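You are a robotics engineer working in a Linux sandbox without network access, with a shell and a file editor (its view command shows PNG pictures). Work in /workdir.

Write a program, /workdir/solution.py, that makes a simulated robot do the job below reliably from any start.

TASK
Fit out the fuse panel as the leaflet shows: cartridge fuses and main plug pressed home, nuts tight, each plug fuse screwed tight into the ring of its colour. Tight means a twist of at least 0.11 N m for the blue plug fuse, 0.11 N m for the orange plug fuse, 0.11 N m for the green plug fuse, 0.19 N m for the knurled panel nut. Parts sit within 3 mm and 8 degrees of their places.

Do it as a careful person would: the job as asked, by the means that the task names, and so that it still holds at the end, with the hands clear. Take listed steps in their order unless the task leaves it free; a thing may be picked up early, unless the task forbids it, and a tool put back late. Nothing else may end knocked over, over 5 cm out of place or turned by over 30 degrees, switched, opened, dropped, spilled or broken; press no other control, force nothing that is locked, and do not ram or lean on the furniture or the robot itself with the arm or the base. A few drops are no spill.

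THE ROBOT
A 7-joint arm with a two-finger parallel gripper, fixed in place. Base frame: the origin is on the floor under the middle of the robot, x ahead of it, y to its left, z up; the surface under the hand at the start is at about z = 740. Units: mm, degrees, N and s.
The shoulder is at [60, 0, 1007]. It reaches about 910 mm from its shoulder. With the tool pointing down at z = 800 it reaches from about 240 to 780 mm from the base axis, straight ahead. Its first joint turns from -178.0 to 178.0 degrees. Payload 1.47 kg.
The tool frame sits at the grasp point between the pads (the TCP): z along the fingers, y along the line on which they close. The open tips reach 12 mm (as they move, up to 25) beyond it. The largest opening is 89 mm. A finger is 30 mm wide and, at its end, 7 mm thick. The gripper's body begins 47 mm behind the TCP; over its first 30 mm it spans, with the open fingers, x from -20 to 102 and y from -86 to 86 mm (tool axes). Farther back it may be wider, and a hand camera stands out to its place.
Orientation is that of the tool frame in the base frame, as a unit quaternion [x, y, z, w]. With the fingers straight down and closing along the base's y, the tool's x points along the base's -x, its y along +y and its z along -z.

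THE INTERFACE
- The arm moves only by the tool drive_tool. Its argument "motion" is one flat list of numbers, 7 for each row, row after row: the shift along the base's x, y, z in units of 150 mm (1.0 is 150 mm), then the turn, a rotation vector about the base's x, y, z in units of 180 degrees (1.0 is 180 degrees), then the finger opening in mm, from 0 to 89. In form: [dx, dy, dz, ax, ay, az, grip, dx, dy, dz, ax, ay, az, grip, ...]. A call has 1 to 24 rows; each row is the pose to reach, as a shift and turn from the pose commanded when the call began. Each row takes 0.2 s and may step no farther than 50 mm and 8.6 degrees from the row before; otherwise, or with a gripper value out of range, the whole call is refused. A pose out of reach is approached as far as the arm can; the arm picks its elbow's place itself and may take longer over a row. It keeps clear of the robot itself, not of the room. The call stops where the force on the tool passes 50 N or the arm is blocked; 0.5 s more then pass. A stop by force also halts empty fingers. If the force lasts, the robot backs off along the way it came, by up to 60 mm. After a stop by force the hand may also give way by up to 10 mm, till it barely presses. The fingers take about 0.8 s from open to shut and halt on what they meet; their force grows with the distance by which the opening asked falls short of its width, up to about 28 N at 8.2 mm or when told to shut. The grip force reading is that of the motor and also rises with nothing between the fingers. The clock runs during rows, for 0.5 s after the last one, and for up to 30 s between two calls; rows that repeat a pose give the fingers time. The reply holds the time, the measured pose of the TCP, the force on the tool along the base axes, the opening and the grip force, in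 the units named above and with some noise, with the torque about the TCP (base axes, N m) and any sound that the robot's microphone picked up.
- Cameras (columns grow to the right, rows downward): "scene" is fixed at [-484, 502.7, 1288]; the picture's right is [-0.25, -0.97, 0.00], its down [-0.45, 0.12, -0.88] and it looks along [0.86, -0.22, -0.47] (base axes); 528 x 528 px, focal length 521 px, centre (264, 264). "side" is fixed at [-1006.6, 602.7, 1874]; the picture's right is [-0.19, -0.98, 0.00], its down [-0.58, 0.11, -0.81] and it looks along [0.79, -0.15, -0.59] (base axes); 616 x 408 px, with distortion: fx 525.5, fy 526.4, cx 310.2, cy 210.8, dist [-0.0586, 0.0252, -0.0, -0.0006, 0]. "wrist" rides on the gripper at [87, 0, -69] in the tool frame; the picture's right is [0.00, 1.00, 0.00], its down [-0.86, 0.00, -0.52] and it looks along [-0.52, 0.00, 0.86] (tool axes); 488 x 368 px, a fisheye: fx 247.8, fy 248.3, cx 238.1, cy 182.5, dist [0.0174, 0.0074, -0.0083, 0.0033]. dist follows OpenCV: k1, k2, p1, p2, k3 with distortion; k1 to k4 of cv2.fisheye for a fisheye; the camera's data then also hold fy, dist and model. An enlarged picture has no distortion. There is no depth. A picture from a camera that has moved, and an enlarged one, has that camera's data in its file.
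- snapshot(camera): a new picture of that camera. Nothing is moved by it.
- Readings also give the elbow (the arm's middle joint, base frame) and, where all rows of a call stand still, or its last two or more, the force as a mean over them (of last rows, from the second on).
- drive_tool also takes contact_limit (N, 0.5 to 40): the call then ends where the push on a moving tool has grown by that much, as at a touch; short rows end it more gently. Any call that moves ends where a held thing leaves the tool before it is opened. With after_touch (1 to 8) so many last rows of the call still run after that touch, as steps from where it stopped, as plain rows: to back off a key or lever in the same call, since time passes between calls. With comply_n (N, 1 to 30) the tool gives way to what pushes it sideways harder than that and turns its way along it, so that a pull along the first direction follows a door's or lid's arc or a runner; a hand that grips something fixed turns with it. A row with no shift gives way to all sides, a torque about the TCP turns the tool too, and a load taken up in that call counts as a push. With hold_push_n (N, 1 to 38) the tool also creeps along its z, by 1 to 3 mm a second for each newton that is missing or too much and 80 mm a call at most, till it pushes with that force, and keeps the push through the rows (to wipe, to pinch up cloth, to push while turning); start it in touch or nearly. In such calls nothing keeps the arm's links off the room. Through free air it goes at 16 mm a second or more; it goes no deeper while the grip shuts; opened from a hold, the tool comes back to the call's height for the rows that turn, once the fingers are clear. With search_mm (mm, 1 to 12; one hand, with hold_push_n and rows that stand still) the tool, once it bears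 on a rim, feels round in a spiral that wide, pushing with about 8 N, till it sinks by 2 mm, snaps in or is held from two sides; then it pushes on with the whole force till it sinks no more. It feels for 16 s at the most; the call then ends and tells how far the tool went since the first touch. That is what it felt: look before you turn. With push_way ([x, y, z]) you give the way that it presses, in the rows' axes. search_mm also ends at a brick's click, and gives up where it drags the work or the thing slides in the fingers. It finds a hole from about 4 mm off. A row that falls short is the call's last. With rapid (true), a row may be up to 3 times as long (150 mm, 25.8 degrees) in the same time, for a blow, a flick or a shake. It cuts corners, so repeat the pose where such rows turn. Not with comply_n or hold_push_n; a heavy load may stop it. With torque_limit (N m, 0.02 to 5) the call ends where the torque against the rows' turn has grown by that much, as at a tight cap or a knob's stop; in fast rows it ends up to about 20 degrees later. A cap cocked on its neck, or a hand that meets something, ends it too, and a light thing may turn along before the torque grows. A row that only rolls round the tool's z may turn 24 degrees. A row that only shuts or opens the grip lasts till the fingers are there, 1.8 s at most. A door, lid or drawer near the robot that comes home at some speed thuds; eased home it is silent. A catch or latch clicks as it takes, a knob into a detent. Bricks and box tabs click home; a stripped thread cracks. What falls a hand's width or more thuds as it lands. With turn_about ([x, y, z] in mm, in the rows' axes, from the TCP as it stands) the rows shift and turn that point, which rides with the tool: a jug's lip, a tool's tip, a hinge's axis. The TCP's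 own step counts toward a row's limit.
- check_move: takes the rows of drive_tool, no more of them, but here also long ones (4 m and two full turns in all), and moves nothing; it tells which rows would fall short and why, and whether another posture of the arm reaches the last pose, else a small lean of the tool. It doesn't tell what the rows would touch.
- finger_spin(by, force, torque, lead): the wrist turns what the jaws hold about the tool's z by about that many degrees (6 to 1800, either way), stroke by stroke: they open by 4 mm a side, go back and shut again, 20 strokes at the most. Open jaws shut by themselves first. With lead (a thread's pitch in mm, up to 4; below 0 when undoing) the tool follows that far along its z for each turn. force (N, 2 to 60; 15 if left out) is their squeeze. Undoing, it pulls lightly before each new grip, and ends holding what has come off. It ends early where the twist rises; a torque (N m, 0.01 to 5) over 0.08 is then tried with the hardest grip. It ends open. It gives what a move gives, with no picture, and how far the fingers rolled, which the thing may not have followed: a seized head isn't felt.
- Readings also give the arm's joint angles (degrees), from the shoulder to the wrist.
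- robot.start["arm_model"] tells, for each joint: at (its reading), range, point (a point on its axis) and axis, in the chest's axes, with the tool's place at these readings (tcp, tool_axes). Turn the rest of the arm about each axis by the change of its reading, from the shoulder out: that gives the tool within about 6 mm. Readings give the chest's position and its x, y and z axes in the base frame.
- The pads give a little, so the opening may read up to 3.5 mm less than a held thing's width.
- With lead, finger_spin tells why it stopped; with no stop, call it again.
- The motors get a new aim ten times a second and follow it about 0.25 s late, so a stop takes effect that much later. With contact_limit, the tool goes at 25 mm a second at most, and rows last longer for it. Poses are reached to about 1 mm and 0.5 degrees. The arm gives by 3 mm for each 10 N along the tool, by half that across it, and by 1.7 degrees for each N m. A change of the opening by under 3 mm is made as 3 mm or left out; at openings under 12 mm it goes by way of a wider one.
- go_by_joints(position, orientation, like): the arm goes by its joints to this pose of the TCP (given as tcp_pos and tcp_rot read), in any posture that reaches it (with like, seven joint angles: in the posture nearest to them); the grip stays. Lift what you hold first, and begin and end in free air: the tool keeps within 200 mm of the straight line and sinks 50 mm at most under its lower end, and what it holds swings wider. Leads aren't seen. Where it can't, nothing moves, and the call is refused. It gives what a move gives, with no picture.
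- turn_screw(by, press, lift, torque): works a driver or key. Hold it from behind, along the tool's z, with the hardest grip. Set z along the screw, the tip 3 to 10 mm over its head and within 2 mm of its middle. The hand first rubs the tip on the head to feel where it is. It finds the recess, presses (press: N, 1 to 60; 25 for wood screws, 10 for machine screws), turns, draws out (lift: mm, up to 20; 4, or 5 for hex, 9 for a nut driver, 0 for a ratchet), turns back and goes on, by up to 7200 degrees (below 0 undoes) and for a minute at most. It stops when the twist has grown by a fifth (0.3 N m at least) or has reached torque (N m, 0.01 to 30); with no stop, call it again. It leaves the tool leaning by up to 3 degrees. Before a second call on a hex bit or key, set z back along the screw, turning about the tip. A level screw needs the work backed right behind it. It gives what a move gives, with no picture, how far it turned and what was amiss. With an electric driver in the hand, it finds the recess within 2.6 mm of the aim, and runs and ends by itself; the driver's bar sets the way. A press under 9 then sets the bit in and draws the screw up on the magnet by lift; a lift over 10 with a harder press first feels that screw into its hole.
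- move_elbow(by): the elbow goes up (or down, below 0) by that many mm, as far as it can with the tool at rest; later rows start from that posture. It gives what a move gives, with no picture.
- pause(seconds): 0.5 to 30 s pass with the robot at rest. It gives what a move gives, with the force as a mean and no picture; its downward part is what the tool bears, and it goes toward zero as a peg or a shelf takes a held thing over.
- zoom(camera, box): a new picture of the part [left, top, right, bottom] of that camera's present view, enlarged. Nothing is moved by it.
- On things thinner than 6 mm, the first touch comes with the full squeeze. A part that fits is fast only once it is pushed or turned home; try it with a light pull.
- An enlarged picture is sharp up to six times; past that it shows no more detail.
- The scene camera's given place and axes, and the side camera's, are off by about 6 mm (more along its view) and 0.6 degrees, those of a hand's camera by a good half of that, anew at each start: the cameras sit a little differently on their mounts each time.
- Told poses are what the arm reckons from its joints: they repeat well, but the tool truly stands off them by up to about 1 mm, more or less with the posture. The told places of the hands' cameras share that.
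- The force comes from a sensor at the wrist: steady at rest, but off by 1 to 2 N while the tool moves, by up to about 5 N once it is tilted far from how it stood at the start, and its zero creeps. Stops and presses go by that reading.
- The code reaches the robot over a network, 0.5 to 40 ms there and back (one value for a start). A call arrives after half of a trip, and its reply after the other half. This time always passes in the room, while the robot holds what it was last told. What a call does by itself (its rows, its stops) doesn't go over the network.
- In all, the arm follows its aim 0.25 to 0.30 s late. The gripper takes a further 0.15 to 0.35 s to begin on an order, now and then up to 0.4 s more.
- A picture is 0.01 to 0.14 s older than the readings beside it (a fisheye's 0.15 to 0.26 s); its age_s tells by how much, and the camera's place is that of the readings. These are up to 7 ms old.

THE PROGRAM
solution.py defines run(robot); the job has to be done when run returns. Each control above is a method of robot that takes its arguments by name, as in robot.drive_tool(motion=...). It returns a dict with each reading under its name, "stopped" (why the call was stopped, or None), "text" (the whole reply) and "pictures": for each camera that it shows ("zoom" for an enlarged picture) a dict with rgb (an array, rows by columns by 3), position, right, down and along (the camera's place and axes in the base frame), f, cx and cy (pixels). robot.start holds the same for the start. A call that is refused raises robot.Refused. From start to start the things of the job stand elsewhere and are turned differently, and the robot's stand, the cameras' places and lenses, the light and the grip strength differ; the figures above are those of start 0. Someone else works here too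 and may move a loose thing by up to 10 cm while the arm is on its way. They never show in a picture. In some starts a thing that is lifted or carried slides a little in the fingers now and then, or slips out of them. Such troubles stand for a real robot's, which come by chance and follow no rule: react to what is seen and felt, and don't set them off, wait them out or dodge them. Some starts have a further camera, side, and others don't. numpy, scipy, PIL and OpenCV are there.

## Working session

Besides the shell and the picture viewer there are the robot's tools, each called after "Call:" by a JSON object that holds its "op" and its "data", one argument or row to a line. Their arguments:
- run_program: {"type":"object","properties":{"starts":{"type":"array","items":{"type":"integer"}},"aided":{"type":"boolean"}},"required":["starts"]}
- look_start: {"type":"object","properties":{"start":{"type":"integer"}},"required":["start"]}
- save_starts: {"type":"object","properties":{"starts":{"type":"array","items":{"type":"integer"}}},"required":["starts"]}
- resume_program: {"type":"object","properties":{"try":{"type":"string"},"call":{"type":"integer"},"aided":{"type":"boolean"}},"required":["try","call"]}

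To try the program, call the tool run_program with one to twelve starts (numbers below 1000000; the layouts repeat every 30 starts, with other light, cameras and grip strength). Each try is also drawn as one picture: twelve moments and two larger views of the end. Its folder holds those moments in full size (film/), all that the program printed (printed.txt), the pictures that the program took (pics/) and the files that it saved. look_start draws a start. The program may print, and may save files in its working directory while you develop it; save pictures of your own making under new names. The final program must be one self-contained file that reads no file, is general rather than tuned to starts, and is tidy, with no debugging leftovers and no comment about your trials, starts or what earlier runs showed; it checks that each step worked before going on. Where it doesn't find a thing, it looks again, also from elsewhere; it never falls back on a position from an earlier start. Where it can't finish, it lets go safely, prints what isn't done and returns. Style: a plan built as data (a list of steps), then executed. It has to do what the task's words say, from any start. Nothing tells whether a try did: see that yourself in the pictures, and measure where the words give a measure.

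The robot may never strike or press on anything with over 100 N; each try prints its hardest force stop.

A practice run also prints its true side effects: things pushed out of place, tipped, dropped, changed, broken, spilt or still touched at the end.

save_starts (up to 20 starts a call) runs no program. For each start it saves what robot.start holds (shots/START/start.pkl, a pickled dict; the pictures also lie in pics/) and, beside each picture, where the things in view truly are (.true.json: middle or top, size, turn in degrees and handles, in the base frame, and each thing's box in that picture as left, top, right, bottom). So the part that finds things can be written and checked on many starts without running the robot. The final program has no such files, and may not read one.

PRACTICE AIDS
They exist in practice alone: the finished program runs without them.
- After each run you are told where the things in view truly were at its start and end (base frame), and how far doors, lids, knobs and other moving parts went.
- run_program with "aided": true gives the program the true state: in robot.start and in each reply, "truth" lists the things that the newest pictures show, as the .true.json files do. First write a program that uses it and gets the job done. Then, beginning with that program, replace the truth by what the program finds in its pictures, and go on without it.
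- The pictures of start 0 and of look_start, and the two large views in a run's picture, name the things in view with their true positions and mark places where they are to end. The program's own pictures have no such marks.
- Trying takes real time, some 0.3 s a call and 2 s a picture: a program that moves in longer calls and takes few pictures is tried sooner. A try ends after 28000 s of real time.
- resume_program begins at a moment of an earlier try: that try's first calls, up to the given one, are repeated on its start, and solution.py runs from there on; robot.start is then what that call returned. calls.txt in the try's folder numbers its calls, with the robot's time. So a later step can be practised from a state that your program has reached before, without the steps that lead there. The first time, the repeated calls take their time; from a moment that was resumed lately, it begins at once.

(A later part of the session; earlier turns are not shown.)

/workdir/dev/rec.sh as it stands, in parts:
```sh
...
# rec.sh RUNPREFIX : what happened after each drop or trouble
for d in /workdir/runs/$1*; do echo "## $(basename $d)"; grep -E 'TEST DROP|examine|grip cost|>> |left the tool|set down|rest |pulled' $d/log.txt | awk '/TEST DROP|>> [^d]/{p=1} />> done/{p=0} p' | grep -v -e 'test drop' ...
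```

Call:
{"op": "run_program", "data": {
  "starts": [120,121,122,123,124,125,126,127,128,129,130,131]
}}

```text
start 120: the program ran to its end; ended at 961 s after 603 calls; force stops 0; side effects: none; picture: runs/052_start120/film.png
truly, at the start (base frame, mm): panel cover middle [344.0, 288.0, 751.0], turned -46.0 degrees; cartridge fuse middle [204.0, 498.0, 761.0], turned -45.0 degrees; cartridge fuse middle [237.0, 532.0, 761.0], turned -45.0 degrees; knurled panel nut middle [243.0, 460.0, 755.0], turned -2.0 degrees; knurled panel nut middle [165.0, 462.0, 755.0], turned -64.0 degrees; blue plug fuse middle [483.0, 122.0, 758.0], turned -39.0 degrees; orange plug fuse middle [562.0, 28.0, 758.0], turned -65.0 degrees; green plug fuse middle [742.0, 245.0, 758.0], turned 136.0 degrees; blue plug fuse middle [640.0, 68.0, 758.0], turned 43.0 degrees; main plug middle [97.0, 549.0, 762.0], turned 165.0 degrees; fuse parts board middle [224.0, 519.0, 752.0], turned -45.0 degrees; green mailer right inner wall middle [3.0, 715.0, 741.0], turned to -0.0 degrees (shut 90.0, open 0.0); fuse panel middle [463.0, 421.0, 763.0], turned -45.0 degrees; green mailer right wall top middle [-21.0, 740.0, 741.0], turned to -0.0 degrees (shut 90.0, open 0.0); projector bulb carton middle [170.0, 792.0, 749.0], turned -41.0 degrees
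truly, at the end (base frame, mm): panel cover middle [462.0, 422.0, 785.0], turned -45.0 degrees; cartridge fuse middle [412.0, 508.0, 763.0], turned -45.0 degrees; cartridge fuse middle [376.0, 471.0, 763.0], turned 135.0 degrees; knurled panel nut middle [366.0, 518.0, 784.0], turned -171.0 degrees; knurled panel nut middle [559.0, 323.0, 784.0], turned 16.0 degrees; blue plug fuse middle [503.0, 334.0, 775.0], turned -48.0 degrees; orange plug fuse middle [549.0, 379.0, 775.0], turned 164.0 degrees; green plug fuse middle [465.0, 373.0, 775.0], turned 112.0 degrees; blue plug fuse middle [510.0, 418.0, 775.0], turned -105.0 degrees; main plug middle [431.0, 453.0, 785.0], turned 135.0 degrees; fuse panel middle [463.0, 420.0, 763.0], turned -45.0 degrees; fuse parts board middle [224.0, 519.0, 752.0], turned -45.0 degrees; drilled fuse block middle [587.0, 191.0, 751.0], turned -45.0 degrees; fuse panel leaflet middle [549.0, 642.0, 873.0], turned -34.0 degrees
truly, parts that move: green mailer right inner wall turns from 90 (shut) to 0 (open) degrees: -0 at the start, -0 to -0 on the way, -0 at the end; green mailer right wall top turns from 90 (shut) to 0 (open) degrees: -0 at the start, -0 to -0 on the way, -0 at the end; green mailer right outer wall turns from 90 (shut) to 0 (open) degrees: -0 at the start, -0 to -0 on the way, -0 at the end; green mailer right front ear turns from 90 (shut) to 0 (open) degrees: -0 at the start, -0 to -0 on the way, -0 at the end
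done: cartridge fuse 1
done: cartridge fuse 2
done: cover
done: nut 1
done: nut 2
done: plug fuse 1
done: plug fuse 2
done: plug fuse 3
done: plug fuse 4
done: main plug

start 121: the program ran to its end; ended at 997 s after 627 calls; force stops 0; side effects: none; picture: runs/052_start121/film.png
truly, at the start (base frame, mm): panel cover middle [493.0, 34.0, 751.0], turned -87.0 degrees; cartridge fuse middle [562.0, 278.0, 761.0], turned -93.0 degrees; cartridge fuse middle [610.0, 275.0, 761.0], turned -93.0 degrees; knurled panel nut middle [836.0, 224.0, 747.0], turned 72.0 degrees; knurled panel nut middle [558.0, 399.0, 747.0], turned -55.0 degrees; blue plug fuse middle [577.0, -332.0, 758.0], turned 58.0 degrees; orange plug fuse middle [661.0, -344.0, 758.0], turned 3.0 degrees; green plug fuse middle [738.0, -200.0, 758.0], turned 107.0 degrees; blue plug fuse middle [480.0, -262.0, 758.0], turned -34.0 degrees; main plug middle [765.0, 329.0, 762.0], turned 35.0 degrees; drilled fuse block middle [600.0, -230.0, 751.0], turned -90.0 degrees; fuse panel middle [675.0, 20.0, 763.0], turned -90.0 degrees
truly, at the end (base frame, mm): panel cover middle [675.0, 21.0, 785.0], turned -90.0 degrees; cartridge fuse middle [700.0, 118.0, 763.0], turned -90.0 degrees; cartridge fuse middle [648.0, 118.0, 763.0], turned 90.0 degrees; knurled panel nut middle [674.0, 157.0, 784.0], turned -104.0 degrees; knurled panel nut middle [674.0, -117.0, 784.0], turned -96.0 degrees; blue plug fuse middle [642.0, -70.0, 775.0], turned -85.0 degrees; orange plug fuse middle [706.0, -70.0, 775.0], turned -131.0 degrees; green plug fuse middle [642.0, -15.0, 775.0], turned 109.0 degrees; blue plug fuse middle [706.0, -15.0, 775.0], turned -14.0 degrees; main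 plug middle [675.0, 65.0, 785.0], turned 90.0 degrees; fuse panel middle [674.0, 20.0, 763.0], turned -90.0 degrees; fuse parts board middle [591.0, 276.0, 752.0], turned -93.0 degrees; drilled fuse block middle [600.0, -230.0, 751.0], turned -90.0 degrees
truly, parts that move: green mailer right inner wall turns from 90 (shut) to 0 (open) degrees: -0 at the start, -0 to -0 on the way, -0 at the end; green mailer right wall top turns from 90 (shut) to 0 (open) degrees: -0 at the start, -0 to -0 on the way, -0 at the end; green mailer right outer wall turns from 90 (shut) to 0 (open) degrees: -0 at the start, -0 to -0 on the way, -0 at the end; green mailer right front ear turns from 90 (shut) to 0 (open) degrees: -0 at the start, -0 to -0 on the way, -0 at the end; green mailer right lid wing turns from 90 (shut) to 0 (open) degrees: 0 at the start, 0 to 0 on the way, 0 at the end; green mailer right back ear turns from 90 (shut) to 0 (open) degrees: 0 at the start, 0 to 0 on the way, 0 at the end
done: cartridge fuse 1
done: cartridge fuse 2
done: cover
done: nut 1
done: nut 2
done: plug fuse 1
done: plug fuse 2
done: plug fuse 3
done: plug fuse 4
done: main plug

start 122: the program ran to its end; ended at 963 s after 626 calls; force stops 0; side effects: none; picture: runs/052_start122/film.png
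truly, at the start (base frame, mm): panel cover middle [378.0, 267.0, 751.0], turned -38.0 degrees; cartridge fuse middle [248.0, 489.0, 761.0], turned -45.0 degrees; cartridge fuse middle [282.0, 523.0, 761.0], turned -45.0 degrees; knurled panel nut middle [189.0, 362.0, 747.0], turned 38.0 degrees; knurled panel nut middle [169.0, 566.0, 747.0], turned -173.0 degrees; blue plug fuse middle [701.0, 87.0, 758.0], turned -140.0 degrees; orange plug fuse middle [751.0, 128.0, 758.0], turned -14.0 degrees; green plug fuse middle [567.0, 78.0, 758.0], turned -114.0 degrees; blue plug fuse middle [712.0, 227.0, 758.0], turned -20.0 degrees; main plug middle [485.0, 610.0, 762.0], turned -119.0 degrees; fuse parts board middle [269.0, 509.0, 752.0], turned -45.0 degrees; fuse panel middle [499.0, 385.0, 763.0], turned -45.0 degrees
truly, at the end (base frame, mm): panel cover middle [498.0, 386.0, 785.0], turned -45.0 degrees; cartridge fuse middle [411.0, 436.0, 763.0], turned 135.0 degrees; cartridge fuse middle [448.0, 473.0, 763.0], turned -45.0 degrees; knurled panel nut middle [402.0, 482.0, 784.0], turned 155.0 degrees; knurled panel nut middle [595.0, 288.0, 784.0], turned 151.0 degrees; blue plug fuse middle [546.0, 383.0, 775.0], turned 74.0 degrees; orange plug fuse middle [585.0, 344.0, 775.0], turned -177.0 degrees; green plug fuse middle [501.0, 338.0, 775.0], turned -126.0 degrees; blue plug fuse middle [539.0, 299.0, 775.0], turned -33.0 degrees; main plug middle [467.0, 417.0, 785.0], turned -45.0 degrees; fuse panel middle [498.0, 385.0, 763.0], turned -45.0 degrees; fuse parts board middle [270.0, 510.0, 752.0], turned -45.0 degrees; drilled fuse block middle [622.0, 156.0, 751.0], turned -45.0 degrees; fuse panel leaflet middle [741.0, 478.0, 873.0],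 turned -57.0 degrees
truly, parts that move: green mailer right inner wall turns from 90 (shut) to 0 (open) degrees: -0 at the start, -0 to -0 on the way, -0 at the end; green mailer right wall top turns from 90 (shut) to 0 (open) degrees: -0 at the start, -0 to -0 on the way, -0 at the end; green mailer right outer wall turns from 90 (shut) to 0 (open) degrees: -0 at the start, -0 to -0 on the way, -0 at the end; green mailer right front ear turns from 90 (shut) to 0 (open) degrees: -0 at the start, -0 to -0 on the way, -0 at the end; green mailer right back ear turns from 90 (shut) to 0 (open) degrees: 0 at the start, 0 to 0 on the way, 0 at the end
done: cartridge fuse 1
done: cartridge fuse 2
done: cover
done: nut 1
done: nut 2
done: plug fuse 1
done: plug fuse 2
done: plug fuse 3
done: plug fuse 4
done: main plug

start 123: the program ran to its end; ended at 1013 s after 648 calls; force stops 0; side effects: none; picture: runs/052_start123/film.png
truly, at the start (base frame, mm): panel cover middle [379.0, 184.0, 751.0], turned -45.0 degrees; cartridge fuse middle [242.0, 435.0, 761.0], turned -45.0 degrees; cartridge fuse middle [276.0, 469.0, 761.0], turned -45.0 degrees; knurled panel nut middle [339.0, 618.0, 747.0], turned 3.0 degrees; knurled panel nut middle [193.0, 285.0, 747.0], turned -112.0 degrees; blue plug fuse middle [663.0, -14.0, 758.0], turned 12.0 degrees; orange plug fuse middle [748.0, 137.0, 758.0], turned 97.0 degrees; green plug fuse middle [594.0, -37.0, 758.0], turned 38.0 degrees; blue plug fuse middle [700.0, 181.0, 758.0], turned -36.0 degrees; main plug middle [240.0, 543.0, 762.0], turned 164.0 degrees; fuse panel middle [499.0, 315.0, 763.0], turned -45.0 degrees; fuse panel leaflet middle [670.0, 483.0, 873.0], turned -46.0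 degrees; drilled fuse block middle [622.0, 85.0, 751.0], turned -45.0 degrees; fuse parts board middle [263.0, 456.0, 752.0], turned -45.0 degrees
truly, at the end (base frame, mm): panel cover middle [499.0, 315.0, 785.0], turned -45.0 degrees; cartridge fuse middle [411.0, 365.0, 763.0], turned 135.0 degrees; cartridge fuse middle [448.0, 401.0, 763.0], turned -45.0 degrees; knurled panel nut middle [595.0, 217.0, 784.0], turned 83.0 degrees; knurled panel nut middle [401.0, 411.0, 784.0], turned 14.0 degrees; blue plug fuse middle [546.0, 312.0, 775.0], turned -118.0 degrees; orange plug fuse middle [585.0, 273.0, 775.0], turned 86.0 degrees; green plug fuse middle [501.0, 267.0, 775.0], turned -116.0 degrees; blue plug fuse middle [539.0, 228.0, 775.0], turned 164.0 degrees; main plug middle [467.0, 346.0, 785.0], turned 135.0 degrees; fuse panel middle [498.0, 314.0, 763.0], turned -45.0 degrees; fuse parts board middle [264.0, 458.0, 752.0], turned -45.0 degrees; drilled fuse block middle [622.0, 85.0, 751.0], turned -45.0 degrees; fuse panel leaflet middle [670.0, 483.0, 873.0], turned -46.0 degrees
truly, parts that move: green mailer right inner wall turns from 90 (shut) to 0 (open) degrees: -0 at the start, -0 to -0 on the way, -0 at the end; green mailer right wall top turns from 90 (shut) to 0 (open) degrees: -0 at the start, -0 to -0 on the way, -0 at the end; green mailer right outer wall turns from 90 (shut) to 0 (open) degrees: -0 at the start, -0 to -0 on the way, -0 at the end; green mailer right front ear turns from 90 (shut) to 0 (open) degrees: -0 at the start, -0 to -0 on the way, -0 at the end; green mailer right back ear turns from 90 (shut) to 0 (open) degrees: 0 at the start, 0 to 0 on the way, 0 at the end; green mailer right lid wing turns from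 90 (shut) to 0 (open) degrees: 0 at the start, 0 to 0 on the way, 0 at the end
done: cartridge fuse 1
done: cartridge fuse 2
done: cover
nut 1: the nut is no longer where it was
done: nut 1
done: nut 2
done: plug fuse 1
done: plug fuse 2
done: plug fuse 3
done: plug fuse 4
done: main plug

start 124: the program ran to its end; ended at 985 s after 609 calls; force stops 0; side effects: none; picture: runs/052_start124/film.png
truly, at the start (base frame, mm): panel cover middle [368.0, 256.0, 751.0], turned -45.0 degrees; cartridge fuse middle [242.0, 467.0, 761.0], turned -41.0 degrees; cartridge fuse middle [273.0, 503.0, 761.0], turned -41.0 degrees; knurled panel nut middle [70.0, 532.0, 747.0], turned -42.0 degrees; knurled panel nut middle [198.0, 621.0, 747.0], turned -99.0 degrees; blue plug fuse middle [499.0, 90.0, 758.0], turned -87.0 degrees; orange plug fuse middle [727.0, 106.0, 758.0], turned 19.0 degrees; green plug fuse middle [562.0, 43.0, 758.0], turned -175.0 degrees; blue plug fuse middle [752.0, 213.0, 758.0], turned 71.0 degrees; main plug middle [332.0, 671.0, 762.0], turned -139.0 degrees; fuse panel middle [499.0, 385.0, 763.0], turned -45.0 degrees; drilled fuse block middle [622.0, 156.0, 751.0], turned -45.0 degrees; fuse panel leaflet middle [641.0, 563.0, 873.0], turned -59.0 degrees; fuse parts board middle [261.0, 489.0, 752.0], turned -41.0 degrees
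truly, at the end (base frame, mm): panel cover middle [499.0, 386.0, 785.0], turned -45.0 degrees; cartridge fuse middle [448.0, 472.0, 763.0], turned -45.0 degrees; cartridge fuse middle [411.0, 436.0, 763.0], turned 135.0 degrees; knurled panel nut middle [402.0, 482.0, 784.0], turned 68.0 degrees; knurled panel nut middle [595.0, 288.0, 784.0], turned -21.0 degrees; blue plug fuse middle [539.0, 299.0, 775.0], turned -83.0 degrees; orange plug fuse middle [585.0, 344.0, 775.0], turned -142.0 degrees; green plug fuse middle [501.0, 338.0, 775.0], turned -173.0 degrees; blue plug fuse middle [546.0, 383.0, 775.0], turned 56.0 degrees; main plug middle [467.0, 417.0, 785.0], turned 135.0 degrees; fuse panel middle [498.0, 385.0, 763.0], turned -45.0 degrees; fuse parts board middle [262.0, 489.0, 752.0], turned -41.0 degrees; drilled fuse block middle [622.0, 156.0, 751.0], turned -45.0 degrees; fuse panel leaflet middle [641.0, 563.0, 873.0], turned -59.0 degrees
truly, parts that move: green mailer right inner wall turns from 90 (shut) to 0 (open) degrees: -0 at the start, -0 to -0 on the way, -0 at the end; green mailer right wall top turns from 90 (shut) to 0 (open) degrees: -0 at the start, -0 to -0 on the way, -0 at the end; green mailer right outer wall turns from 90 (shut) to 0 (open) degrees: -0 at the start, -0 to -0 on the way, -0 at the end; green mailer right front ear turns from 90 (shut) to 0 (open) degrees: -0 at the start, -0 to -0 on the way, -0 at the end
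done: cartridge fuse 1
done: cartridge fuse 2
done: cover
done: nut 1
done: nut 2
done: plug fuse 1
done: plug fuse 2
done: plug fuse 3
done: plug fuse 4
done: main plug

start 125: the program ran to its end; ended at 1002 s after 648 calls; force stops 0; side effects: none; picture: runs/052_start125/film.png
truly, at the start (base frame, mm): panel cover middle [342.0, 372.0, 751.0], turned -40.0 degrees; cartridge fuse middle [234.0, 614.0, 761.0], turned -42.0 degrees; cartridge fuse middle [266.0, 650.0, 761.0], turned -42.0 degrees; knurled panel nut middle [141.0, 679.0, 747.0], turned -81.0 degrees; knurled panel nut middle [60.0, 688.0, 747.0], turned -129.0 degrees; blue plug fuse middle [666.0, 365.0, 758.0], turned -21.0 degrees; orange plug fuse middle [562.0, 83.0, 758.0], turned -42.0 degrees; green plug fuse middle [725.0, 326.0, 758.0], turned 178.0 degrees; blue plug fuse middle [526.0, 151.0, 758.0], turned -50.0 degrees; main plug middle [207.0, 526.0, 770.0], turned -56.0 degrees; fuse parts board middle [253.0, 636.0, 752.0], turned -42.0 degrees
truly, at the end (base frame, mm): panel cover middle [463.0, 491.0, 785.0], turned -45.0 degrees; cartridge fuse middle [413.0, 578.0, 763.0], turned -45.0 degrees; cartridge fuse middle [376.0, 541.0, 763.0], turned -45.0 degrees; knurled panel nut middle [560.0, 394.0, 784.0], turned 18.0 degrees; knurled panel nut middle [366.0, 588.0, 784.0], turned 29.0 degrees; blue plug fuse middle [504.0, 405.0, 775.0], turned -48.0 degrees; orange plug fuse middle [549.0, 450.0, 775.0], turned 170.0 degrees; green plug fuse middle [465.0, 444.0, 775.0], turned 138.0 degrees; blue plug fuse middle [510.0, 489.0, 775.0], turned -62.0 degrees; main plug middle [432.0, 523.0, 785.0], turned 135.0 degrees; fuse panel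 middle [463.0, 491.0, 763.0], turned -45.0 degrees; fuse parts board middle [254.0, 636.0, 752.0], turned -42.0 degrees; drilled fuse block middle [587.0, 262.0, 751.0], turned -45.0 degrees; fuse panel leaflet middle [686.0, 596.0, 873.0], turned -39.0 degrees
truly, parts that move: green mailer right inner wall turns from 90 (shut) to 0 (open) degrees: -0 at the start, -0 to -0 on the way, -0 at the end; green mailer right wall top turns from 90 (shut) to 0 (open) degrees: -0 at the start, -0 to -0 on the way, -0 at the end; green mailer right outer wall turns from 90 (shut) to 0 (open) degrees: -0 at the start, -0 to -0 on the way, -0 at the end; green mailer right front ear turns from 90 (shut) to 0 (open) degrees: -0 at the start, -0 to -0 on the way, -0 at the end; green mailer right back ear turns from 90 (shut) to 0 (open) degrees: 0 at the start, 0 to 0 on the way, 0 at the end
done: cartridge fuse 1
done: cartridge fuse 2
cover: the cover did not come up well
done: cover
done: nut 1
done: nut 2
done: plug fuse 1
done: plug fuse 2
done: plug fuse 3
done: plug fuse 4
done: main plug

start 126: the program ran to its end; ended at 2288 s after 1341 calls; force stops 0; side effects: none; picture: runs/052_start126/film.png
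truly, at the start (base frame, mm): panel cover middle [419.0, 154.0, 751.0], turned 129.0 degrees; cartridge fuse middle [284.0, 383.0, 761.0], turned -45.0 degrees; cartridge fuse middle [317.0, 416.0, 761.0], turned -45.0 degrees; knurled panel nut middle [229.0, 453.0, 747.0], turned 155.0 degrees; knurled panel nut middle [436.0, 553.0, 747.0], turned 28.0 degrees; blue plug fuse middle [632.0, -97.0, 758.0], turned -2.0 degrees; orange plug fuse middle [763.0, -5.0, 758.0], turned -81.0 degrees; green plug fuse middle [705.0, 163.0, 758.0], turned 40.0 degrees; blue plug fuse middle [529.0, -47.0, 758.0], turned 145.0 degrees; main plug middle [464.0, 508.0, 758.0], turned 71.0 degrees; drilled fuse block middle [658.0, 49.0, 751.0], turned -45.0 degrees
truly, at the end (base frame, mm): panel cover middle [534.0, 280.0, 785.0], turned -45.0 degrees; cartridge fuse middle [484.0, 366.0, 763.0], turned -45.0 degrees; cartridge fuse middle [447.0, 329.0, 763.0], turned 135.0 degrees; knurled panel nut middle [437.0, 376.0, 784.0], turned 172.0 degrees; knurled panel nut middle [630.0, 182.0, 785.0], turned 55.0 degrees; blue plug fuse middle [632.0, -97.0, 758.0], turned -2.0 degrees; orange plug fuse middle [763.0, -5.0, 758.0], turned -81.0 degrees; green plug fuse middle [705.0, 163.0, 758.0], turned 40.0 degrees; blue plug fuse middle [529.0, -47.0, 758.0], turned 145.0 degrees; main plug middle [464.0, 508.0, 758.0], turned 71.0 degrees; fuse panel middle [534.0, 279.0, 763.0], turned -45.0 degrees; fuse parts board middle [304.0, 403.0, 752.0], turned -45.0 degrees; drilled fuse block middle [658.0, 49.0, 751.0], turned -45.0 degrees; fuse panel leaflet middle [721.0, 437.0, 873.0], turned -33.0 degrees
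truly, parts that move: green mailer right inner wall turns from 90 (shut) to 0 (open) degrees: -0 at the start, -0 to -0 on the way, -0 at the end; green mailer right wall top turns from 90 (shut) to 0 (open) degrees: -0 at the start, -0 to -0 on the way, -0 at the end; green mailer right outer wall turns from 90 (shut) to 0 (open) degrees: -0 at the start, -0 to -0 on the way, -0 at the end; green mailer right front ear turns from 90 (shut) to 0 (open) degrees: -0 at the start, -0 to -0 on the way, -0 at the end; green mailer right back ear turns from 90 (shut) to 0 (open) degrees: 0 at the start, 0 to 0 on the way, 0 at the end
done: cartridge fuse 1
done: cartridge fuse 2
done: cover
nut 1: the arm did not get there (stopped in row 5: the held thing left the tool; the commanded pose is now the measured one)
nut 1: the arm did not get there (stopped in row 15: the held thing left the tool; the commanded pose is now the measured one)
done: nut 1
nut 2: the fingers did not close on the part
nut 2: the nut did not come up well
nut 2: the nut does not get tight
nut 2: the nut does not get tight
nut 2: the nut does not get tight
nut 2: the nut does not get tight
nut 2: the nut does not get tight
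nut 2: the nut does not get tight
nut 2: the nut does not get tight
nut 2: the fingers did not close on the part
nut 2: the nut does not get tight
nut 2: the nut does not get tight
nut 2: the nut is not where it was seen
nut 2: the nut does not get tight
nut 2: the fingers did not close on the part
nut 2: the nut does not get tight
not done: nut 2, plug fuse 1, plug fuse 2, plug fuse 3, plug fuse 4, main plug

start 127: the program ran to its end; ended at 1093 s after 687 calls; force stops 0; side effects: none; picture: runs/052_start127/film.png
truly, at the start (base frame, mm): panel cover middle [498.0, 222.0, 751.0], turned -42.0 degrees; cartridge fuse middle [354.0, 453.0, 761.0], turned -45.0 degrees; cartridge fuse middle [388.0, 487.0, 761.0], turned -45.0 degrees; knurled panel nut middle [506.0, 552.0, 747.0], turned -5.0 degrees; knurled panel nut middle [447.0, 453.0, 751.0], turned -167.0 degrees; blue plug fuse middle [713.0, -10.0, 758.0], turned -146.0 degrees; orange plug fuse middle [823.0, 243.0, 758.0], turned -20.0 degrees; green plug fuse middle [786.0, 33.0, 755.0], turned 33.0 degrees; blue plug fuse middle [613.0, 26.0, 758.0], turned -131.0 degrees; main plug middle [291.0, 349.0, 762.0], turned -61.0 degrees; drilled fuse block middle [728.0, 120.0, 751.0], turned -45.0 degrees
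truly, at the end (base frame, mm): panel cover middle [604.0, 350.0, 785.0], turned -45.0 degrees; cartridge fuse middle [517.0, 400.0, 763.0], turned -45.0 degrees; cartridge fuse middle [554.0, 437.0, 763.0], turned -45.0 degrees; knurled panel nut middle [507.0, 447.0, 784.0], turned 106.0 degrees; knurled panel nut middle [701.0, 253.0, 784.0], turned -81.0 degrees; blue plug fuse middle [645.0, 263.0, 775.0], turned 66.0 degrees; orange plug fuse middle [690.0, 308.0, 775.0], turned -137.0 degrees; green plug fuse middle [606.0, 302.0, 775.0], turned -80.0 degrees; blue plug fuse middle [651.0, 347.0, 775.0], turned -100.0 degrees; main plug middle [573.0, 382.0, 785.0], turned -45.0 degrees; fuse panel middle [604.0, 350.0, 763.0], turned -45.0 degrees; fuse parts board middle [375.0, 474.0, 752.0], turned -45.0 degrees; drilled fuse block middle [728.0, 120.0, 751.0], turned -45.0 degrees; fuse panel leaflet middle [749.0, 533.0, 873.0], turned -51.0 degrees
truly, parts that move: green mailer right inner wall turns from 90 (shut) to 0 (open) degrees: -0 at the start, -0 to -0 on the way, -0 at the end; green mailer right wall top turns from 90 (shut) to 0 (open) degrees: -0 at the start, -0 to -0 on the way, -0 at the end; green mailer right outer wall turns from 90 (shut) to 0 (open) degrees: -0 at the start, -0 to -0 on the way, -0 at the end; green mailer right front ear turns from 90 (shut) to 0 (open) degrees: -0 at the start, -0 to -0 on the way, -0 at the end; green mailer right back ear turns from 90 (shut) to 0 (open) degrees: 0 at the start, 0 to 0 on the way, 0 at the end
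done: cartridge fuse 1
done: cartridge fuse 2
done: cover
done: nut 1
done: nut 2
done: plug fuse 1
done: plug fuse 2
plug fuse 3: the arm did not get there (stopped in row 13: the held thing left the tool; the commanded pose is now the measured one)
done: plug fuse 3
done: plug fuse 4
done: main plug

start 128: the program ran to its end; ended at 967 s after 606 calls; force stops 0; side effects: none; picture: runs/052_start128/film.png
truly, at the start (base frame, mm): panel cover middle [374.0, 258.0, 751.0], turned -42.0 degrees; cartridge fuse middle [238.0, 518.0, 761.0], turned -38.0 degrees; cartridge fuse middle [268.0, 556.0, 761.0], turned -38.0 degrees; knurled panel nut middle [170.0, 389.0, 747.0], turned -148.0 degrees; knurled panel nut middle [283.0, 661.0, 755.0], turned 71.0 degrees; blue plug fuse middle [599.0, 21.0, 758.0], turned -104.0 degrees; orange plug fuse middle [752.0, 129.0, 758.0], turned 51.0 degrees; green plug fuse middle [692.0, 65.0, 758.0], turned -172.0 degrees; blue plug fuse middle [725.0, 204.0, 758.0], turned -79.0 degrees; main plug middle [113.0, 421.0, 762.0], turned 120.0 degrees; fuse parts board middle [256.0, 541.0, 752.0], turned -38.0 degrees; green mailer right inner wall middle [39.0, 680.0, 741.0], turned to -0.0 degrees (shut 90.0, open 0.0); projector bulb carton middle [205.0, 757.0, 749.0], turned -41.0 degrees; green mailer right wall top middle [14.0, 704.0, 741.0], turned to -0.0 degrees (shut 90.0, open 0.0); green mailer right outer wall middle [-11.0, 730.0, 741.0], turned to -0.0 degrees (shut 90.0, open 0.0); green mailer right front ear middle [-79.0, 681.0, 741.0], turned to -0.0 degrees (shut 90.0, open 0.0)
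truly, at the end (base frame, mm): panel cover middle [498.0, 386.0, 785.0], turned -45.0 degrees; cartridge fuse middle [412.0, 435.0, 763.0], turned 135.0 degrees; cartridge fuse middle [448.0, 472.0, 763.0], turned -45.0 degrees; knurled panel nut middle [402.0, 482.0, 784.0], turned 28.0 degrees; knurled panel nut middle [595.0, 287.0, 784.0], turned -99.0 degrees; blue plug fuse middle [539.0, 298.0, 775.0], turned 107.0 degrees; orange plug fuse middle [584.0, 343.0, 775.0], turned -113.0 degrees; green plug fuse middle [500.0, 337.0, 775.0], turned 26.0 degrees; blue plug fuse middle [546.0, 382.0, 775.0], turned -61.0 degrees; main plug middle [467.0, 417.0, 785.0], turned 135.0 degrees; fuse panel middle [498.0, 385.0, 763.0], turned -45.0 degrees; fuse parts board middle [256.0, 541.0, 752.0], turned -38.0 degrees; drilled fuse block middle [622.0, 156.0, 751.0], turned -45.0 degrees; fuse panel leaflet middle [690.0, 532.0, 873.0], turned -60.0 degrees
truly, parts that move: green mailer right inner wall turns from 90 (shut) to 0 (open) degrees: -0 at the start, -0 to -0 on the way, -0 at the end; green mailer right wall top turns from 90 (shut) to 0 (open) degrees: -0 at the start, -0 to -0 on the way, -0 at the end; green mailer right outer wall turns from 90 (shut) to 0 (open) degrees: -0 at the start, -0 to -0 on the way, -0 at the end; green mailer right front ear turns from 90 (shut) to 0 (open) degrees: -0 at the start, -0 to -0 on the way, -0 at the end; green mailer right back ear turns from 90 (shut) to 0 (open) degrees: 0 at the start, 0 to 0 on the way, 0 at the end; green mailer right lid wing turns from 90 (shut) to 0 (open) degrees: 0 at the start, 0 to 0 on the way, 0 at the end
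done: cartridge fuse 1
done: cartridge fuse 2
done: cover
done: nut 1
done: nut 2
done: plug fuse 1
done: plug fuse 2
done: plug fuse 3
done: plug fuse 4
done: main plug

start 129: the program ran to its end; ended at 1071 s after 649 calls; force stops 0; side effects: none; picture: runs/052_start129/film.png
truly, at the start (base frame, mm): panel cover middle [257.0, 317.0, 751.0], turned -44.0 degrees; cartridge fuse middle [142.0, 524.0, 761.0], turned -45.0 degrees; cartridge fuse middle [176.0, 558.0, 761.0], turned -45.0 degrees; knurled panel nut middle [61.0, 450.0, 747.0], turned 54.0 degrees; knurled panel nut middle [98.0, 594.0, 747.0], turned 84.0 degrees; blue plug fuse middle [625.0, 166.0, 758.0], turned -130.0 degrees; orange plug fuse middle [659.0, 381.0, 758.0], turned -132.0 degrees; green plug fuse middle [501.0, 53.0, 758.0], turned 133.0 degrees; blue plug fuse middle [401.0, 142.0, 758.0], turned 40.0 degrees; main plug middle [190.0, 715.0, 758.0], turned -93.0 degrees; drilled fuse block middle [516.0, 191.0, 751.0], turned -45.0 degrees; fuse panel middle [392.0, 421.0, 763.0], turned -45.0 degrees
truly, at the end (base frame, mm): panel cover middle [392.0, 421.0, 785.0], turned -45.0 degrees; cartridge fuse middle [305.0, 471.0, 763.0], turned 135.0 degrees; cartridge fuse middle [342.0, 508.0, 763.0], turned -45.0 degrees; knurled panel nut middle [296.0, 517.0, 784.0], turned -178.0 degrees; knurled panel nut middle [489.0, 323.0, 784.0], turned 92.0 degrees; blue plug fuse middle [440.0, 418.0, 775.0], turned 97.0 degrees; orange plug fuse middle [478.0, 379.0, 775.0], turned -130.0 degrees; green plug fuse middle [394.0, 373.0, 775.0], turned -13.0 degrees; blue plug fuse middle [433.0, 334.0, 775.0], turned 46.0 degrees; main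 plug middle [361.0, 453.0, 785.0], turned 135.0 degrees; fuse panel middle [392.0, 420.0, 763.0], turned -45.0 degrees; fuse parts board middle [163.0, 544.0, 752.0], turned -45.0 degrees; drilled fuse block middle [516.0, 191.0, 751.0], turned -45.0 degrees; fuse panel leaflet middle [475.0, 667.0, 873.0], turned -38.0 degrees
truly, parts that move: green mailer right inner wall turns from 90 (shut) to 0 (open) degrees: -0 at the start, -0 to -0 on the way, -0 at the end; green mailer right wall top turns from 90 (shut) to 0 (open) degrees: -0 at the start, -0 to -0 on the way, -0 at the end; green mailer right outer wall turns from 90 (shut) to 0 (open) degrees: -0 at the start, -0 to -0 on the way, -0 at the end; green mailer right front ear turns from 90 (shut) to 0 (open) degrees: -0 at the start, -0 to -0 on the way, -0 at the end; green mailer right back ear turns from 90 (shut) to 0 (open) degrees: 0 at the start, 0 to 0 on the way, 0 at the end; green mailer right lid wing turns from 90 (shut) to 0 (open) degrees: 0 at the start, 0 to 0 on the way, 0 at the end
done: cartridge fuse 1
done: cartridge fuse 2
done: cover
done: nut 1
done: nut 2
done: plug fuse 1
done: plug fuse 2
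done: plug fuse 3
done: plug fuse 4
done: main plug

start 130: the program ran to its end; ended at 971 s after 622 calls; force stops 0; side effects: none; picture: runs/052_start130/film.png
truly, at the start (base frame, mm): panel cover middle [319.0, 237.0, 751.0], turned -45.0 degrees; cartridge fuse middle [213.0, 453.0, 761.0], turned -45.0 degrees; cartridge fuse middle [247.0, 487.0, 761.0], turned -45.0 degrees; knurled panel nut middle [355.0, 501.0, 749.0], turned 82.0 degrees; knurled panel nut middle [162.0, 592.0, 747.0], turned -160.0 degrees; blue plug fuse middle [524.0, 14.0, 758.0], turned 165.0 degrees; orange plug fuse middle [644.0, 20.0, 758.0], turned 157.0 degrees; green plug fuse middle [753.0, 243.0, 758.0], turned -34.0 degrees; blue plug fuse middle [719.0, 94.0, 758.0], turned -22.0 degrees; main plug middle [338.0, 657.0, 762.0], turned -105.0 degrees; fuse parts board middle [233.0, 474.0, 752.0], turned -45.0 degrees; fuse panel middle [463.0, 350.0, 763.0], turned -45.0 degrees
truly, at the end (base frame, mm): panel cover middle [463.0, 351.0, 785.0], turned -45.0 degrees; cartridge fuse middle [376.0, 401.0, 763.0], turned 135.0 degrees; cartridge fuse middle [413.0, 438.0, 763.0], turned -45.0 degrees; knurled panel nut middle [366.0, 447.0, 784.0], turned -61.0 degrees; knurled panel nut middle [560.0, 253.0, 784.0], turned 164.0 degrees; blue plug fuse middle [504.0, 264.0, 775.0], turned 169.0 degrees; orange plug fuse middle [549.0, 309.0, 775.0], turned 10.0 degrees; green plug fuse middle [465.0, 303.0, 775.0], turned -105.0 degrees; blue plug fuse middle [511.0, 348.0, 775.0], turned -153.0 degrees; main plug middle [432.0, 382.0, 785.0], turned -45.0 degrees; fuse panel middle [463.0, 350.0, 763.0], turned -45.0 degrees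; fuse parts board middle [234.0, 475.0, 752.0], turned -45.0 degrees; drilled fuse block middle [587.0, 120.0, 751.0], turned -45.0 degrees; fuse panel leaflet middle [641.0, 498.0, 873.0], turned -55.0 degrees
truly, parts that move: green mailer right inner wall turns from 90 (shut) to 0 (open) degrees: -0 at the start, -0 to -0 on the way, -0 at the end; green mailer right wall top turns from 90 (shut) to 0 (open) degrees: -0 at the start, -0 to -0 on the way, -0 at the end; green mailer right outer wall turns from 90 (shut) to 0 (open) degrees: -0 at the start, -0 to -0 on the way, -0 at the end; green mailer right front ear turns from 90 (shut) to 0 (open) degrees: -0 at the start, -0 to -0 on the way, -0 at the end
done: cartridge fuse 1
done: cartridge fuse 2
done: cover
done: nut 1
done: nut 2
done: plug fuse 1
done: plug fuse 2
done: plug fuse 3
done: plug fuse 4
done: main plug

start 131: the program ran to its end; ended at 1045 s after 658 calls; force stops 0; side effects: none; picture: runs/052_start131/film.png
truly, at the start (base frame, mm): panel cover middle [404.0, 388.0, 751.0], turned -43.0 degrees; cartridge fuse middle [284.0, 595.0, 761.0], turned -45.0 degrees; cartridge fuse middle [317.0, 629.0, 761.0], turned -45.0 degrees; knurled panel nut middle [208.0, 667.0, 747.0], turned 22.0 degrees; knurled panel nut middle [205.0, 490.0, 747.0], turned -34.0 degrees; blue plug fuse middle [615.0, 254.0, 766.0], turned 80.0 degrees; orange plug fuse middle [514.0, 196.0, 758.0], turned 12.0 degrees; green plug fuse middle [857.0, 320.0, 758.0], turned -160.0 degrees; blue plug fuse middle [587.0, 181.0, 758.0], turned 95.0 degrees; main plug middle [452.0, 699.0, 762.0], turned 178.0 degrees; fuse panel middle [534.0, 491.0, 763.0], turned -45.0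 degrees; fuse parts board middle [304.0, 615.0, 752.0], turned -45.0 degrees
truly, at the end (base frame, mm): panel cover middle [534.0, 491.0, 785.0], turned -45.0 degrees; cartridge fuse middle [446.0, 542.0, 763.0], turned 135.0 degrees; cartridge fuse middle [484.0, 578.0, 763.0], turned -45.0 degrees; knurled panel nut middle [630.0, 394.0, 784.0], turned 150.0 degrees; knurled panel nut middle [437.0, 588.0, 784.0], turned 63.0 degrees; blue plug fuse middle [575.0, 405.0, 775.0], turned 83.0 degrees; orange plug fuse middle [620.0, 450.0, 775.0], turned -29.0 degrees; green plug fuse middle [536.0, 444.0, 775.0], turned 130.0 degrees; blue plug fuse middle [581.0, 489.0, 775.0], turned 113.0 degrees; main plug middle [502.0, 523.0, 785.0], turned 135.0 degrees; fuse panel middle [534.0, 491.0, 763.0], turned -45.0 degrees; fuse parts board middle [305.0, 616.0, 752.0], turned -45.0 degrees; drilled fuse block middle [659.0, 260.0, 751.0], turned -39.0 degrees; fuse panel leaflet middle [683.0, 702.0, 873.0], turned -44.0 degrees
truly, parts that move: green mailer right inner wall turns from 90 (shut) to 0 (open) degrees: -0 at the start, -0 to -0 on the way, -0 at the end; green mailer right wall top turns from 90 (shut) to 0 (open) degrees: -0 at the start, -0 to -0 on the way, -0 at the end; green mailer right outer wall turns from 90 (shut) to 0 (open) degrees: -0 at the start, -0 to -0 on the way, -0 at the end; green mailer right front ear turns from 90 (shut) to 0 (open) degrees: -0 at the start, -0 to -0 on the way, -0 at the end; green mailer right back ear turns from 90 (shut) to 0 (open) degrees: 0 at the start, 0 to 0 on the way, 0 at the end
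done: cartridge fuse 1
done: cartridge fuse 2
cover: the cover is no longer where it was
done: cover
done: nut 1
done: nut 2
done: plug fuse 1
done: plug fuse 2
done: plug fuse 3
done: plug fuse 4
done: main plug
```

```bash
cd /workdir; grep -n -E ">>|=====" runs/052_start126/log.txt | cut -c1-100 | sed -n 8,30p; T=$(grep "===== nut 2 0" runs/052_start126/log.txt | cut -d/ -f1); awk -F/ -v a=$T '$1>=a' runs/052_start126/log.txt | grep -v -e sightings -e ' board ' -e ' block ' -e ' carton ' -e 'follow panel' -e combed | sed -e 's/stopped in row.*/STOP/' -e 's#^\([0-9]*\)/[0-9]*#\1#' -e 's/  */ /g' | head -130 | cut -c1-160
```

```text
59:243/324 >> nut 1: the arm did not get there (stopped in row 5: the held thing left the tool; the 
60:243/324 ===== nut 1 1
74:302/390 >> nut 1: the arm did not get there (stopped in row 15: the held thing left the tool; the
75:302/390 ===== nut 1 2
113:499/738 >> done: nut 1
114:499/738 ===== nut 2 0
124:547/801 >> nut 2: the fingers did not close on the part
125:547/801 ===== nut 2 1
137:593/853 >> nut 2: the nut did not come up well
138:593/853 ===== nut 2 2
154:669/940 >> nut 2: the nut does not get tight
155:669/940 ===== nut 2 3
191:787/1067 >> nut 2: the nut does not get tight
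192:787/1067 ===== nut 2 4
208:866/1153 >> nut 2: the nut does not get tight
209:866/1153 ===== nut 2 5
244:1001/1318 >> nut 2: the nut does not get tight
245:1001/1318 ===== nut 2 6
261:1083/1422 >> nut 2: the nut does not get tight
262:1083/1422 ===== nut 2 7
279:1184/1539 >> nut 2: the nut does not get tight
280:1184/1539 ===== nut 2 8
296:1265/1611 >> nut 2: the nut does not get tight
499 inspect 0.88 at [-138.1 0.3 44.9] tilt 1.2
499 sits 1.06 1.09 1.18
499 >> done: nut 1
499 ===== nut 2 0
502 examine nut 0.91 at [-429. -102.7 4.2] tilt 1.8
506 examine nut 0.86 at [-428.5 -102.6 3. ] tilt 1.1
506 grip cost -9.25 width 23.70 gap 16 pitch 0.00 posture [441. 36. 19. 0. -0.]
510 hover 0.85 [ 0.37 1. -0.02]
524 in hand nut 0.54 0.53 [ 0.19 0.4 -0.01 -1.94 3. 0.01] held [ 0.9 0.6 23.96] at [136.2 0. 77.2] tilt 3.6
524 in hand nut 0.56 0.53 [ 1.56 0.43 -1.39 -3.6 3.21 0.02] held [ 2.29 0.8 22.56] at [134.8 -0.1 78.6] tilt 4.8
530 felt [0. 0.] height 4.72 side [0.01 0.3 ] [-0.39 0.9 ] [-0.7 1. -1. ]
538 stroke 298.13 left 3.29 z 811.70 off [-1.6 -0.84] [ 0. 0. -1.1] twist -0.01 23.20 28.30 None
547 >> nut 2: the fingers did not close on the part
547 ===== nut 2 1
579 inspect 0.80 at [138. -0.2 39.3] tilt 2.2
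579 sits 1.09 -4.35 2.31
579 grip cost 0.21 width 23.70 gap 16 pitch 0.00 posture [532. 52. 15. 2. 2.]
584 hover 0.80 [0.03 0.42 0. ]
593 ! ['STOP
593 >> nut 2: the nut did not come up well
593 ===== nut 2 2
623 inspect 0.78 at [137.9 0. 39.7] tilt 1.7
623 sits 0.98 -3.89 1.77
623 grip cost -1.22 width 23.70 gap 16 pitch 0.00 posture [531. 52. -69. 2. 1.]
628 hover 0.83 [ 0.03 0.22 -0.39]
639 in hand nut 0.56 0.57 [-0.66 0.04 -0.11 0.04 2.85 -0.01] held [-0.23 0.03 26.15] at [136.9 0. 77.5] tilt 2.9
639 in hand nut 0.58 0.57 [ 5.04 -0.08 0.03 0.04 -29.52 0.08] held [ 0.97 -0.09 25.24] at [135.7 -0.4 78.4] tilt 29.5
646 felt [0. 0.] height -2.52 side [0.44 0.37] [-0.46 0.47] [-0.2 0.1 -0.7]
669 stroke 317.32 left -4.02 z 803.30 off [-0.09 -1.14] [-0.4 0.1 -1.2] twist -0.01 23.20 27.80 None
669 >> nut 2: the nut does not get tight
669 ===== nut 2 3
704 inspect 0.81 at [137.3 -0.3 39.3] tilt 1.8
704 sits 0.48 -4.19 1.92
704 grip cost -0.83 width 23.70 gap 16 pitch 0.00 posture [ 531. 52. -110. 2. 1.]
710 hover 0.79 [-0.16 0.22 -0.01]
720 in hand nut 0.60 0.59 [-0.06 0.43 -0.12 -0.24 1.72 -0. ] held [ 0.11 0.46 25.87] at [136.7 -0.1 77.6] tilt 2.0
720 in hand nut 0.69 0.59 [ 4.58 0.26 0.46 -0.23 -23.18 0.06] held [ 1.37 0.29 25.78] at [135.5 -0.6 77.7] tilt 23.1
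720 rest [0. 0. 0.] 11.41
724 in hand nut 0.53 0.51 [ 1.09 -0.17 -1.1 0.54 -13.65 0.32] held [ 0.58 0.05 24.79] at [ 130.9 -131.2 35.9] tilt 13.4
724 in hand nut 0.61 0.51 [ 0.6 -0.08 -0.47 2.13 -17.59 1.03] held [-0.45 -0.08 25.37] at [ 131.6 -131.1 35. ] tilt 17.5
724 rest [0. 0. 0.] 13.86
729 set down at [ 110. -170.7 10.7] tilt 0.2
736 examine nut 0.28 at [136.8 52.8 38.7] tilt 29.5
747 examine nut 0.23 at [ 66.6 -54.1 36.1] tilt 59.7
751 examine nut 0.87 at [ 105. -171.9 3.5] tilt 1.9
755 examine nut 0.84 at [ 105.5 -172. 2.7] tilt 1.5
755 grip cost -7.75 width 23.70 gap 16 pitch 0.00 posture [358. 29. -49. 0. -0.]
758 hover 0.89 [ 0.37 0.99 -0.01]
771 in hand nut 0.55 0.55 [-0.1 0.31 0.14 0.46 3.12 0.01] held [ 0.27 0.26 23.96] at [137.2 -0.1 77. ] tilt 3.1
771 in hand nut 0.54 0.55 [ 1.82 0.8 -2.06 -2.88 3.35 -0. ] held [ 2.22 1.09 21.76] at [135.1 0.2 79.2] tilt 4.3
777 felt [0. 0.] height -2.21 side [-0.46 -0.09] [-0.16 0.41] [-0.7 0.3 -0.6]
787 stroke 292.39 left -3.67 z 805.10 off [-0.94 -1.44] [-0.3 -2.3 -0.2] twist -0.01 23.60 28.10 None
787 >> nut 2: the nut does not get tight
787 ===== nut 2 4
822 inspect 0.80 at [136.8 0.8 40. ] tilt 1.6
822 sits 0.73 -3.51 1.66
822 grip cost -2.06 width 23.70 gap 16 pitch 0.00 posture [ 530. 51. -130. 2. 1.]
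828 hover 0.84 [-0.76 0.13 -0.01]
838 in hand nut 0.59 0.58 [-0.16 0.37 0.43 0.67 2.03 -0.02] held [ 0.34 0.28 26.24] at [136.5 0.6 77.2] tilt 2.3
838 in hand nut 0.61 0.58 [ 0.06 0.38 0.21 0.92 2.06 -0.02] held [ 0.56 0.26 26.02] at [136.2 0.5 77.5] tilt 2.4
845 felt [0. 0.] height -2.03 side [-0.53 -0.03] [-0.23 0.27] [-1.4 0. 1.1]
866 stroke 321.92 left -3.83 z 802.90 off [0.85 0.17] [-2.3 -2.5 1.7] twist 0.00 23.90 27.80 None
866 >> nut 2: the nut does not get tight
866 ===== nut 2 5
902 inspect 0.78 at [136.8 0.8 39.9] tilt 1.3
902 sits 0.76 -3.78 1.35
902 grip cost -2.66 width 23.70 gap 16 pitch 0.00 posture [529. 51. -43. 1. 1.]
906 hover 0.83 [ 0.02 0.48 -0.01]
919 in hand nut 0.56 0.56 [-0.37 -0.05 -0.06 -0.88 3.7 -0.01] held [-0.45 0.09 26.74] at [136.5 0.8 77.2] tilt 3.8
919 in hand nut 0.61 0.56 [ 5.26 -0.13 0.95 -1.38 -31.58 0.07] held [ 0.11 0.07 26.09] at [136. 0.6 77.9] tilt 31.6
919 rest [0. 0. 0.] 13.73
924 in hand nut 0.51 0.51 [ 0.02 0.36 0.15 0.32 -1.13 0.23] held [-0.03 0.38 26.23] at [ 129.3 -129.6 35.7] tilt 1.3
924 in hand nut 0.58 0.51 [-0.4 0.36 0.75 2.13 -8.82 1.58] held [-1.53 0.12 26.76] at [ 130.3 -129.6 34.5] tilt 9.3
924 rest [0. 0. 0.] 13.73
928 set down at [ 109.9 -170.5 10.6] tilt 0.2
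944 examine nut 0.87 at [ 101.9 -175. 3.2] tilt 1.8
949 examine nut 0.84 at [ 101.9 -175. 3. ] tilt 1.3
949 grip cost -9.20 width 23.70 gap 16 pitch 0.00 posture [354. 29. -49. 0. -0.]
952 hover 0.89 [ 0.2 0.7 -0.41]
965 in hand nut 0.55 0.53 [ 0.71 0.49 -0.47 -1.5 2.92 0.01] held [ 0.86 0.64 23.2 ] at [136.4 0.6 77.6] tilt 3.3
965 in hand nut 0.55 0.53 [ 2.17 0.5 -1.92 -3.17 3.21 0.01] held [ 2.35 0.81 21.74] at [134.9 0.3 79. ] tilt 4.5
972 felt [0. 0.] height -1.74 side [-0.49 -0.15] [0.01 0.75] [-1.7 1.2 -0.7]
981 stroke 282.83 left -3.31 z 804.60 off [-1.18 -1.07] [-1.5 -1.3 2.6] twist -0.03 23.20 28.30 None
1001 stroke 301.09 left -4.15 z 804.90 off [-0.28 -0.97] [-0.9 -0.7 3.2] twist 0.01 23.20 27.90 None
1001 >> nut 2: the nut does not get tight
1001 ===== nut 2 6
1036 inspect 0.82 at [136.7 0.6 40.2] tilt 2.1
1036 sits 0.54 -3.31 2.28
1036 grip cost -2.39 width 23.70 gap 16 pitch 0.00 posture [ 528. 51. -110. 2. 2.]
1042 hover 0.78 [-0.29 0.41 -0.38]
1053 in hand nut 0.60 0.61 [ 0.02 -0.23 0.56 0.19 1.35 -0. ] held [-0.07 -0.26 26.05] at [137.5 0.2 76.3] tilt 1.6
1053 in hand nut 0.61 0.61 [ 0.63 -0.23 -0.04 0.67 1.48 -0. ] held [ 0.56 -0.31 25.45] at [136.9 -0.1 76.9] tilt 1.9
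1059 felt [0. 0.] height -2.67 side [0.47 0.26] [-0.23 -0.24] [-1.7 0.6 1.3]
1083 stroke 328.43 left -4.39 z 802.00 off [-0.47 -1.01] [-1.7 0.3 2.4] twist -0.01 23.60 27.90 None
1083 >> nut 2: the nut does not get tight
1083 ===== nut 2 7
1120 inspect 0.76 at [136.7 0.3 40.5] tilt 1.4
1120 sits 0.28 -3.01 1.55
1120 grip cost -2.20 width 23.70 gap 16 pitch 0.00 posture [ 529. 51. -126. 2. 1.]
1126 hover 0.83 [-0.78 0.58 -0.02]
1136 in hand nut 0.60 0.60 [-0.26 0.29 0.3 0.01 2.18 -0.01] held [ 0.27 0.29 26.42] at [137.7 0.2 77.4] tilt 2.0
1136 in hand nut 0.59 0.60 [-0.39 0.27 0.44 -0.14 2.19 -0.01] held [ 0.15 0.29 26.56] at [137.9 0.2 77.2] tilt 2.1
1142 felt [0. 0.] height -1.43 side [-1.21 0.54] [-0.21 0.64] [-2. 0.4 -1. ]
1165 stroke 326.29 left -3.03 z 804.10 off [ 0.33 -0.77] [-1.2 0.6 -0.1] twist -0.02 23.90 28.00 None
1184 stroke 301.71 left -3.87 z 804.80 off [ 0.63 -0.97] [-1.9 0.7 -0.4] twist -0.01 23.90 27.60 None
1184 >> nut 2: the nut does not get tight
1184 ===== nut 2 8
1220 inspect 0.81 at [137.8 0.6 39.7] tilt 1.6
1220 sits 1.02 -3.76 1.61
1220 grip cost -1.89 width 23.70 gap 16 pitch 0.00 posture [531. 52. -53. 2. 1.]
1224 hover 0.83 [ 0.28 0.06 -0. ]
1237 in hand nut 0.56 0.57 [-0.16 0.28 0.76 -0.54 3.2 -0.01] held [ 0.17 0.36 26.79] at [138. 0.7 77.2] tilt 3.3
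1237 in hand nut 0.58 0.57 [ 0.75 0.26 -0.29 -1.58 3.26 -0.01] held [ 1.08 0.48 25.74] at [137.1 0.6 78.3] tilt 3.7
1243 felt [0. 0.] height -2.96 side [-0.12 0.36] [-0.02 0.56] [-1.6 0.2 -0.2]
1265 stroke 314.21 left -4.65 z 801.90 off [ 0.25 -0.84] [-1.3 0.4 2.2] twist -0.02 23.60 28.10 None
1265 >> nut 2: the nut does not get tight
1265 ===== nut 2 9
1300 inspect 0.75 at [136.9 0.8 39.8] tilt 1.3
1300 sits 0.76 -3.87 1.38
1300 grip cost -2.44 width 23.70 gap 16 pitch 0.00 posture [528. 51. -50. 1. 1.]
1304 hover 0.82 [ 0.19 0.27 -0.01]
1316 in hand nut 0.57 0.57 [-0.13 0.22 0.57 -0.52 3.09 0.01] held [ 0.77 0.28 25.9 ] at [137. 0. 76.5] tilt 3.0
1316 in hand nut 0.62 0.57 [ 5.04 0.05 0.41 -1. -30.86 -0.08] held [ 1.69 0.18 25. ] at [136.2 -0.3 77.4] tilt 31.1
1316 rest [0. 0. 0.] 13.43
1320 in hand nut 0.55 0.58 [ 0.29 0.25 -0.32 0.45 -8.08 0.4 ] held [ 0.98 0.38 24.85] at [ 130.5 -130.1 34.6] tilt 8.3
1320 in hand nut 0.57 0.58 [-3.5 0.34 2.35 1.05 34.09 0.06] held [ 1.82 0.41 25.21] at [ 129.6 -130.3 34.8] tilt 33.9
1320 rest [0. 0. 0.] 9.40
1324 set down at [ 130. -130.1 9.6] tilt 0.2
1332 examine nut 0.28 at [137.3 53.3 38. ] tilt 29.0
1344 examine nut 0.89 at [ 130.1 -130.7 4.5] tilt 1.7
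```

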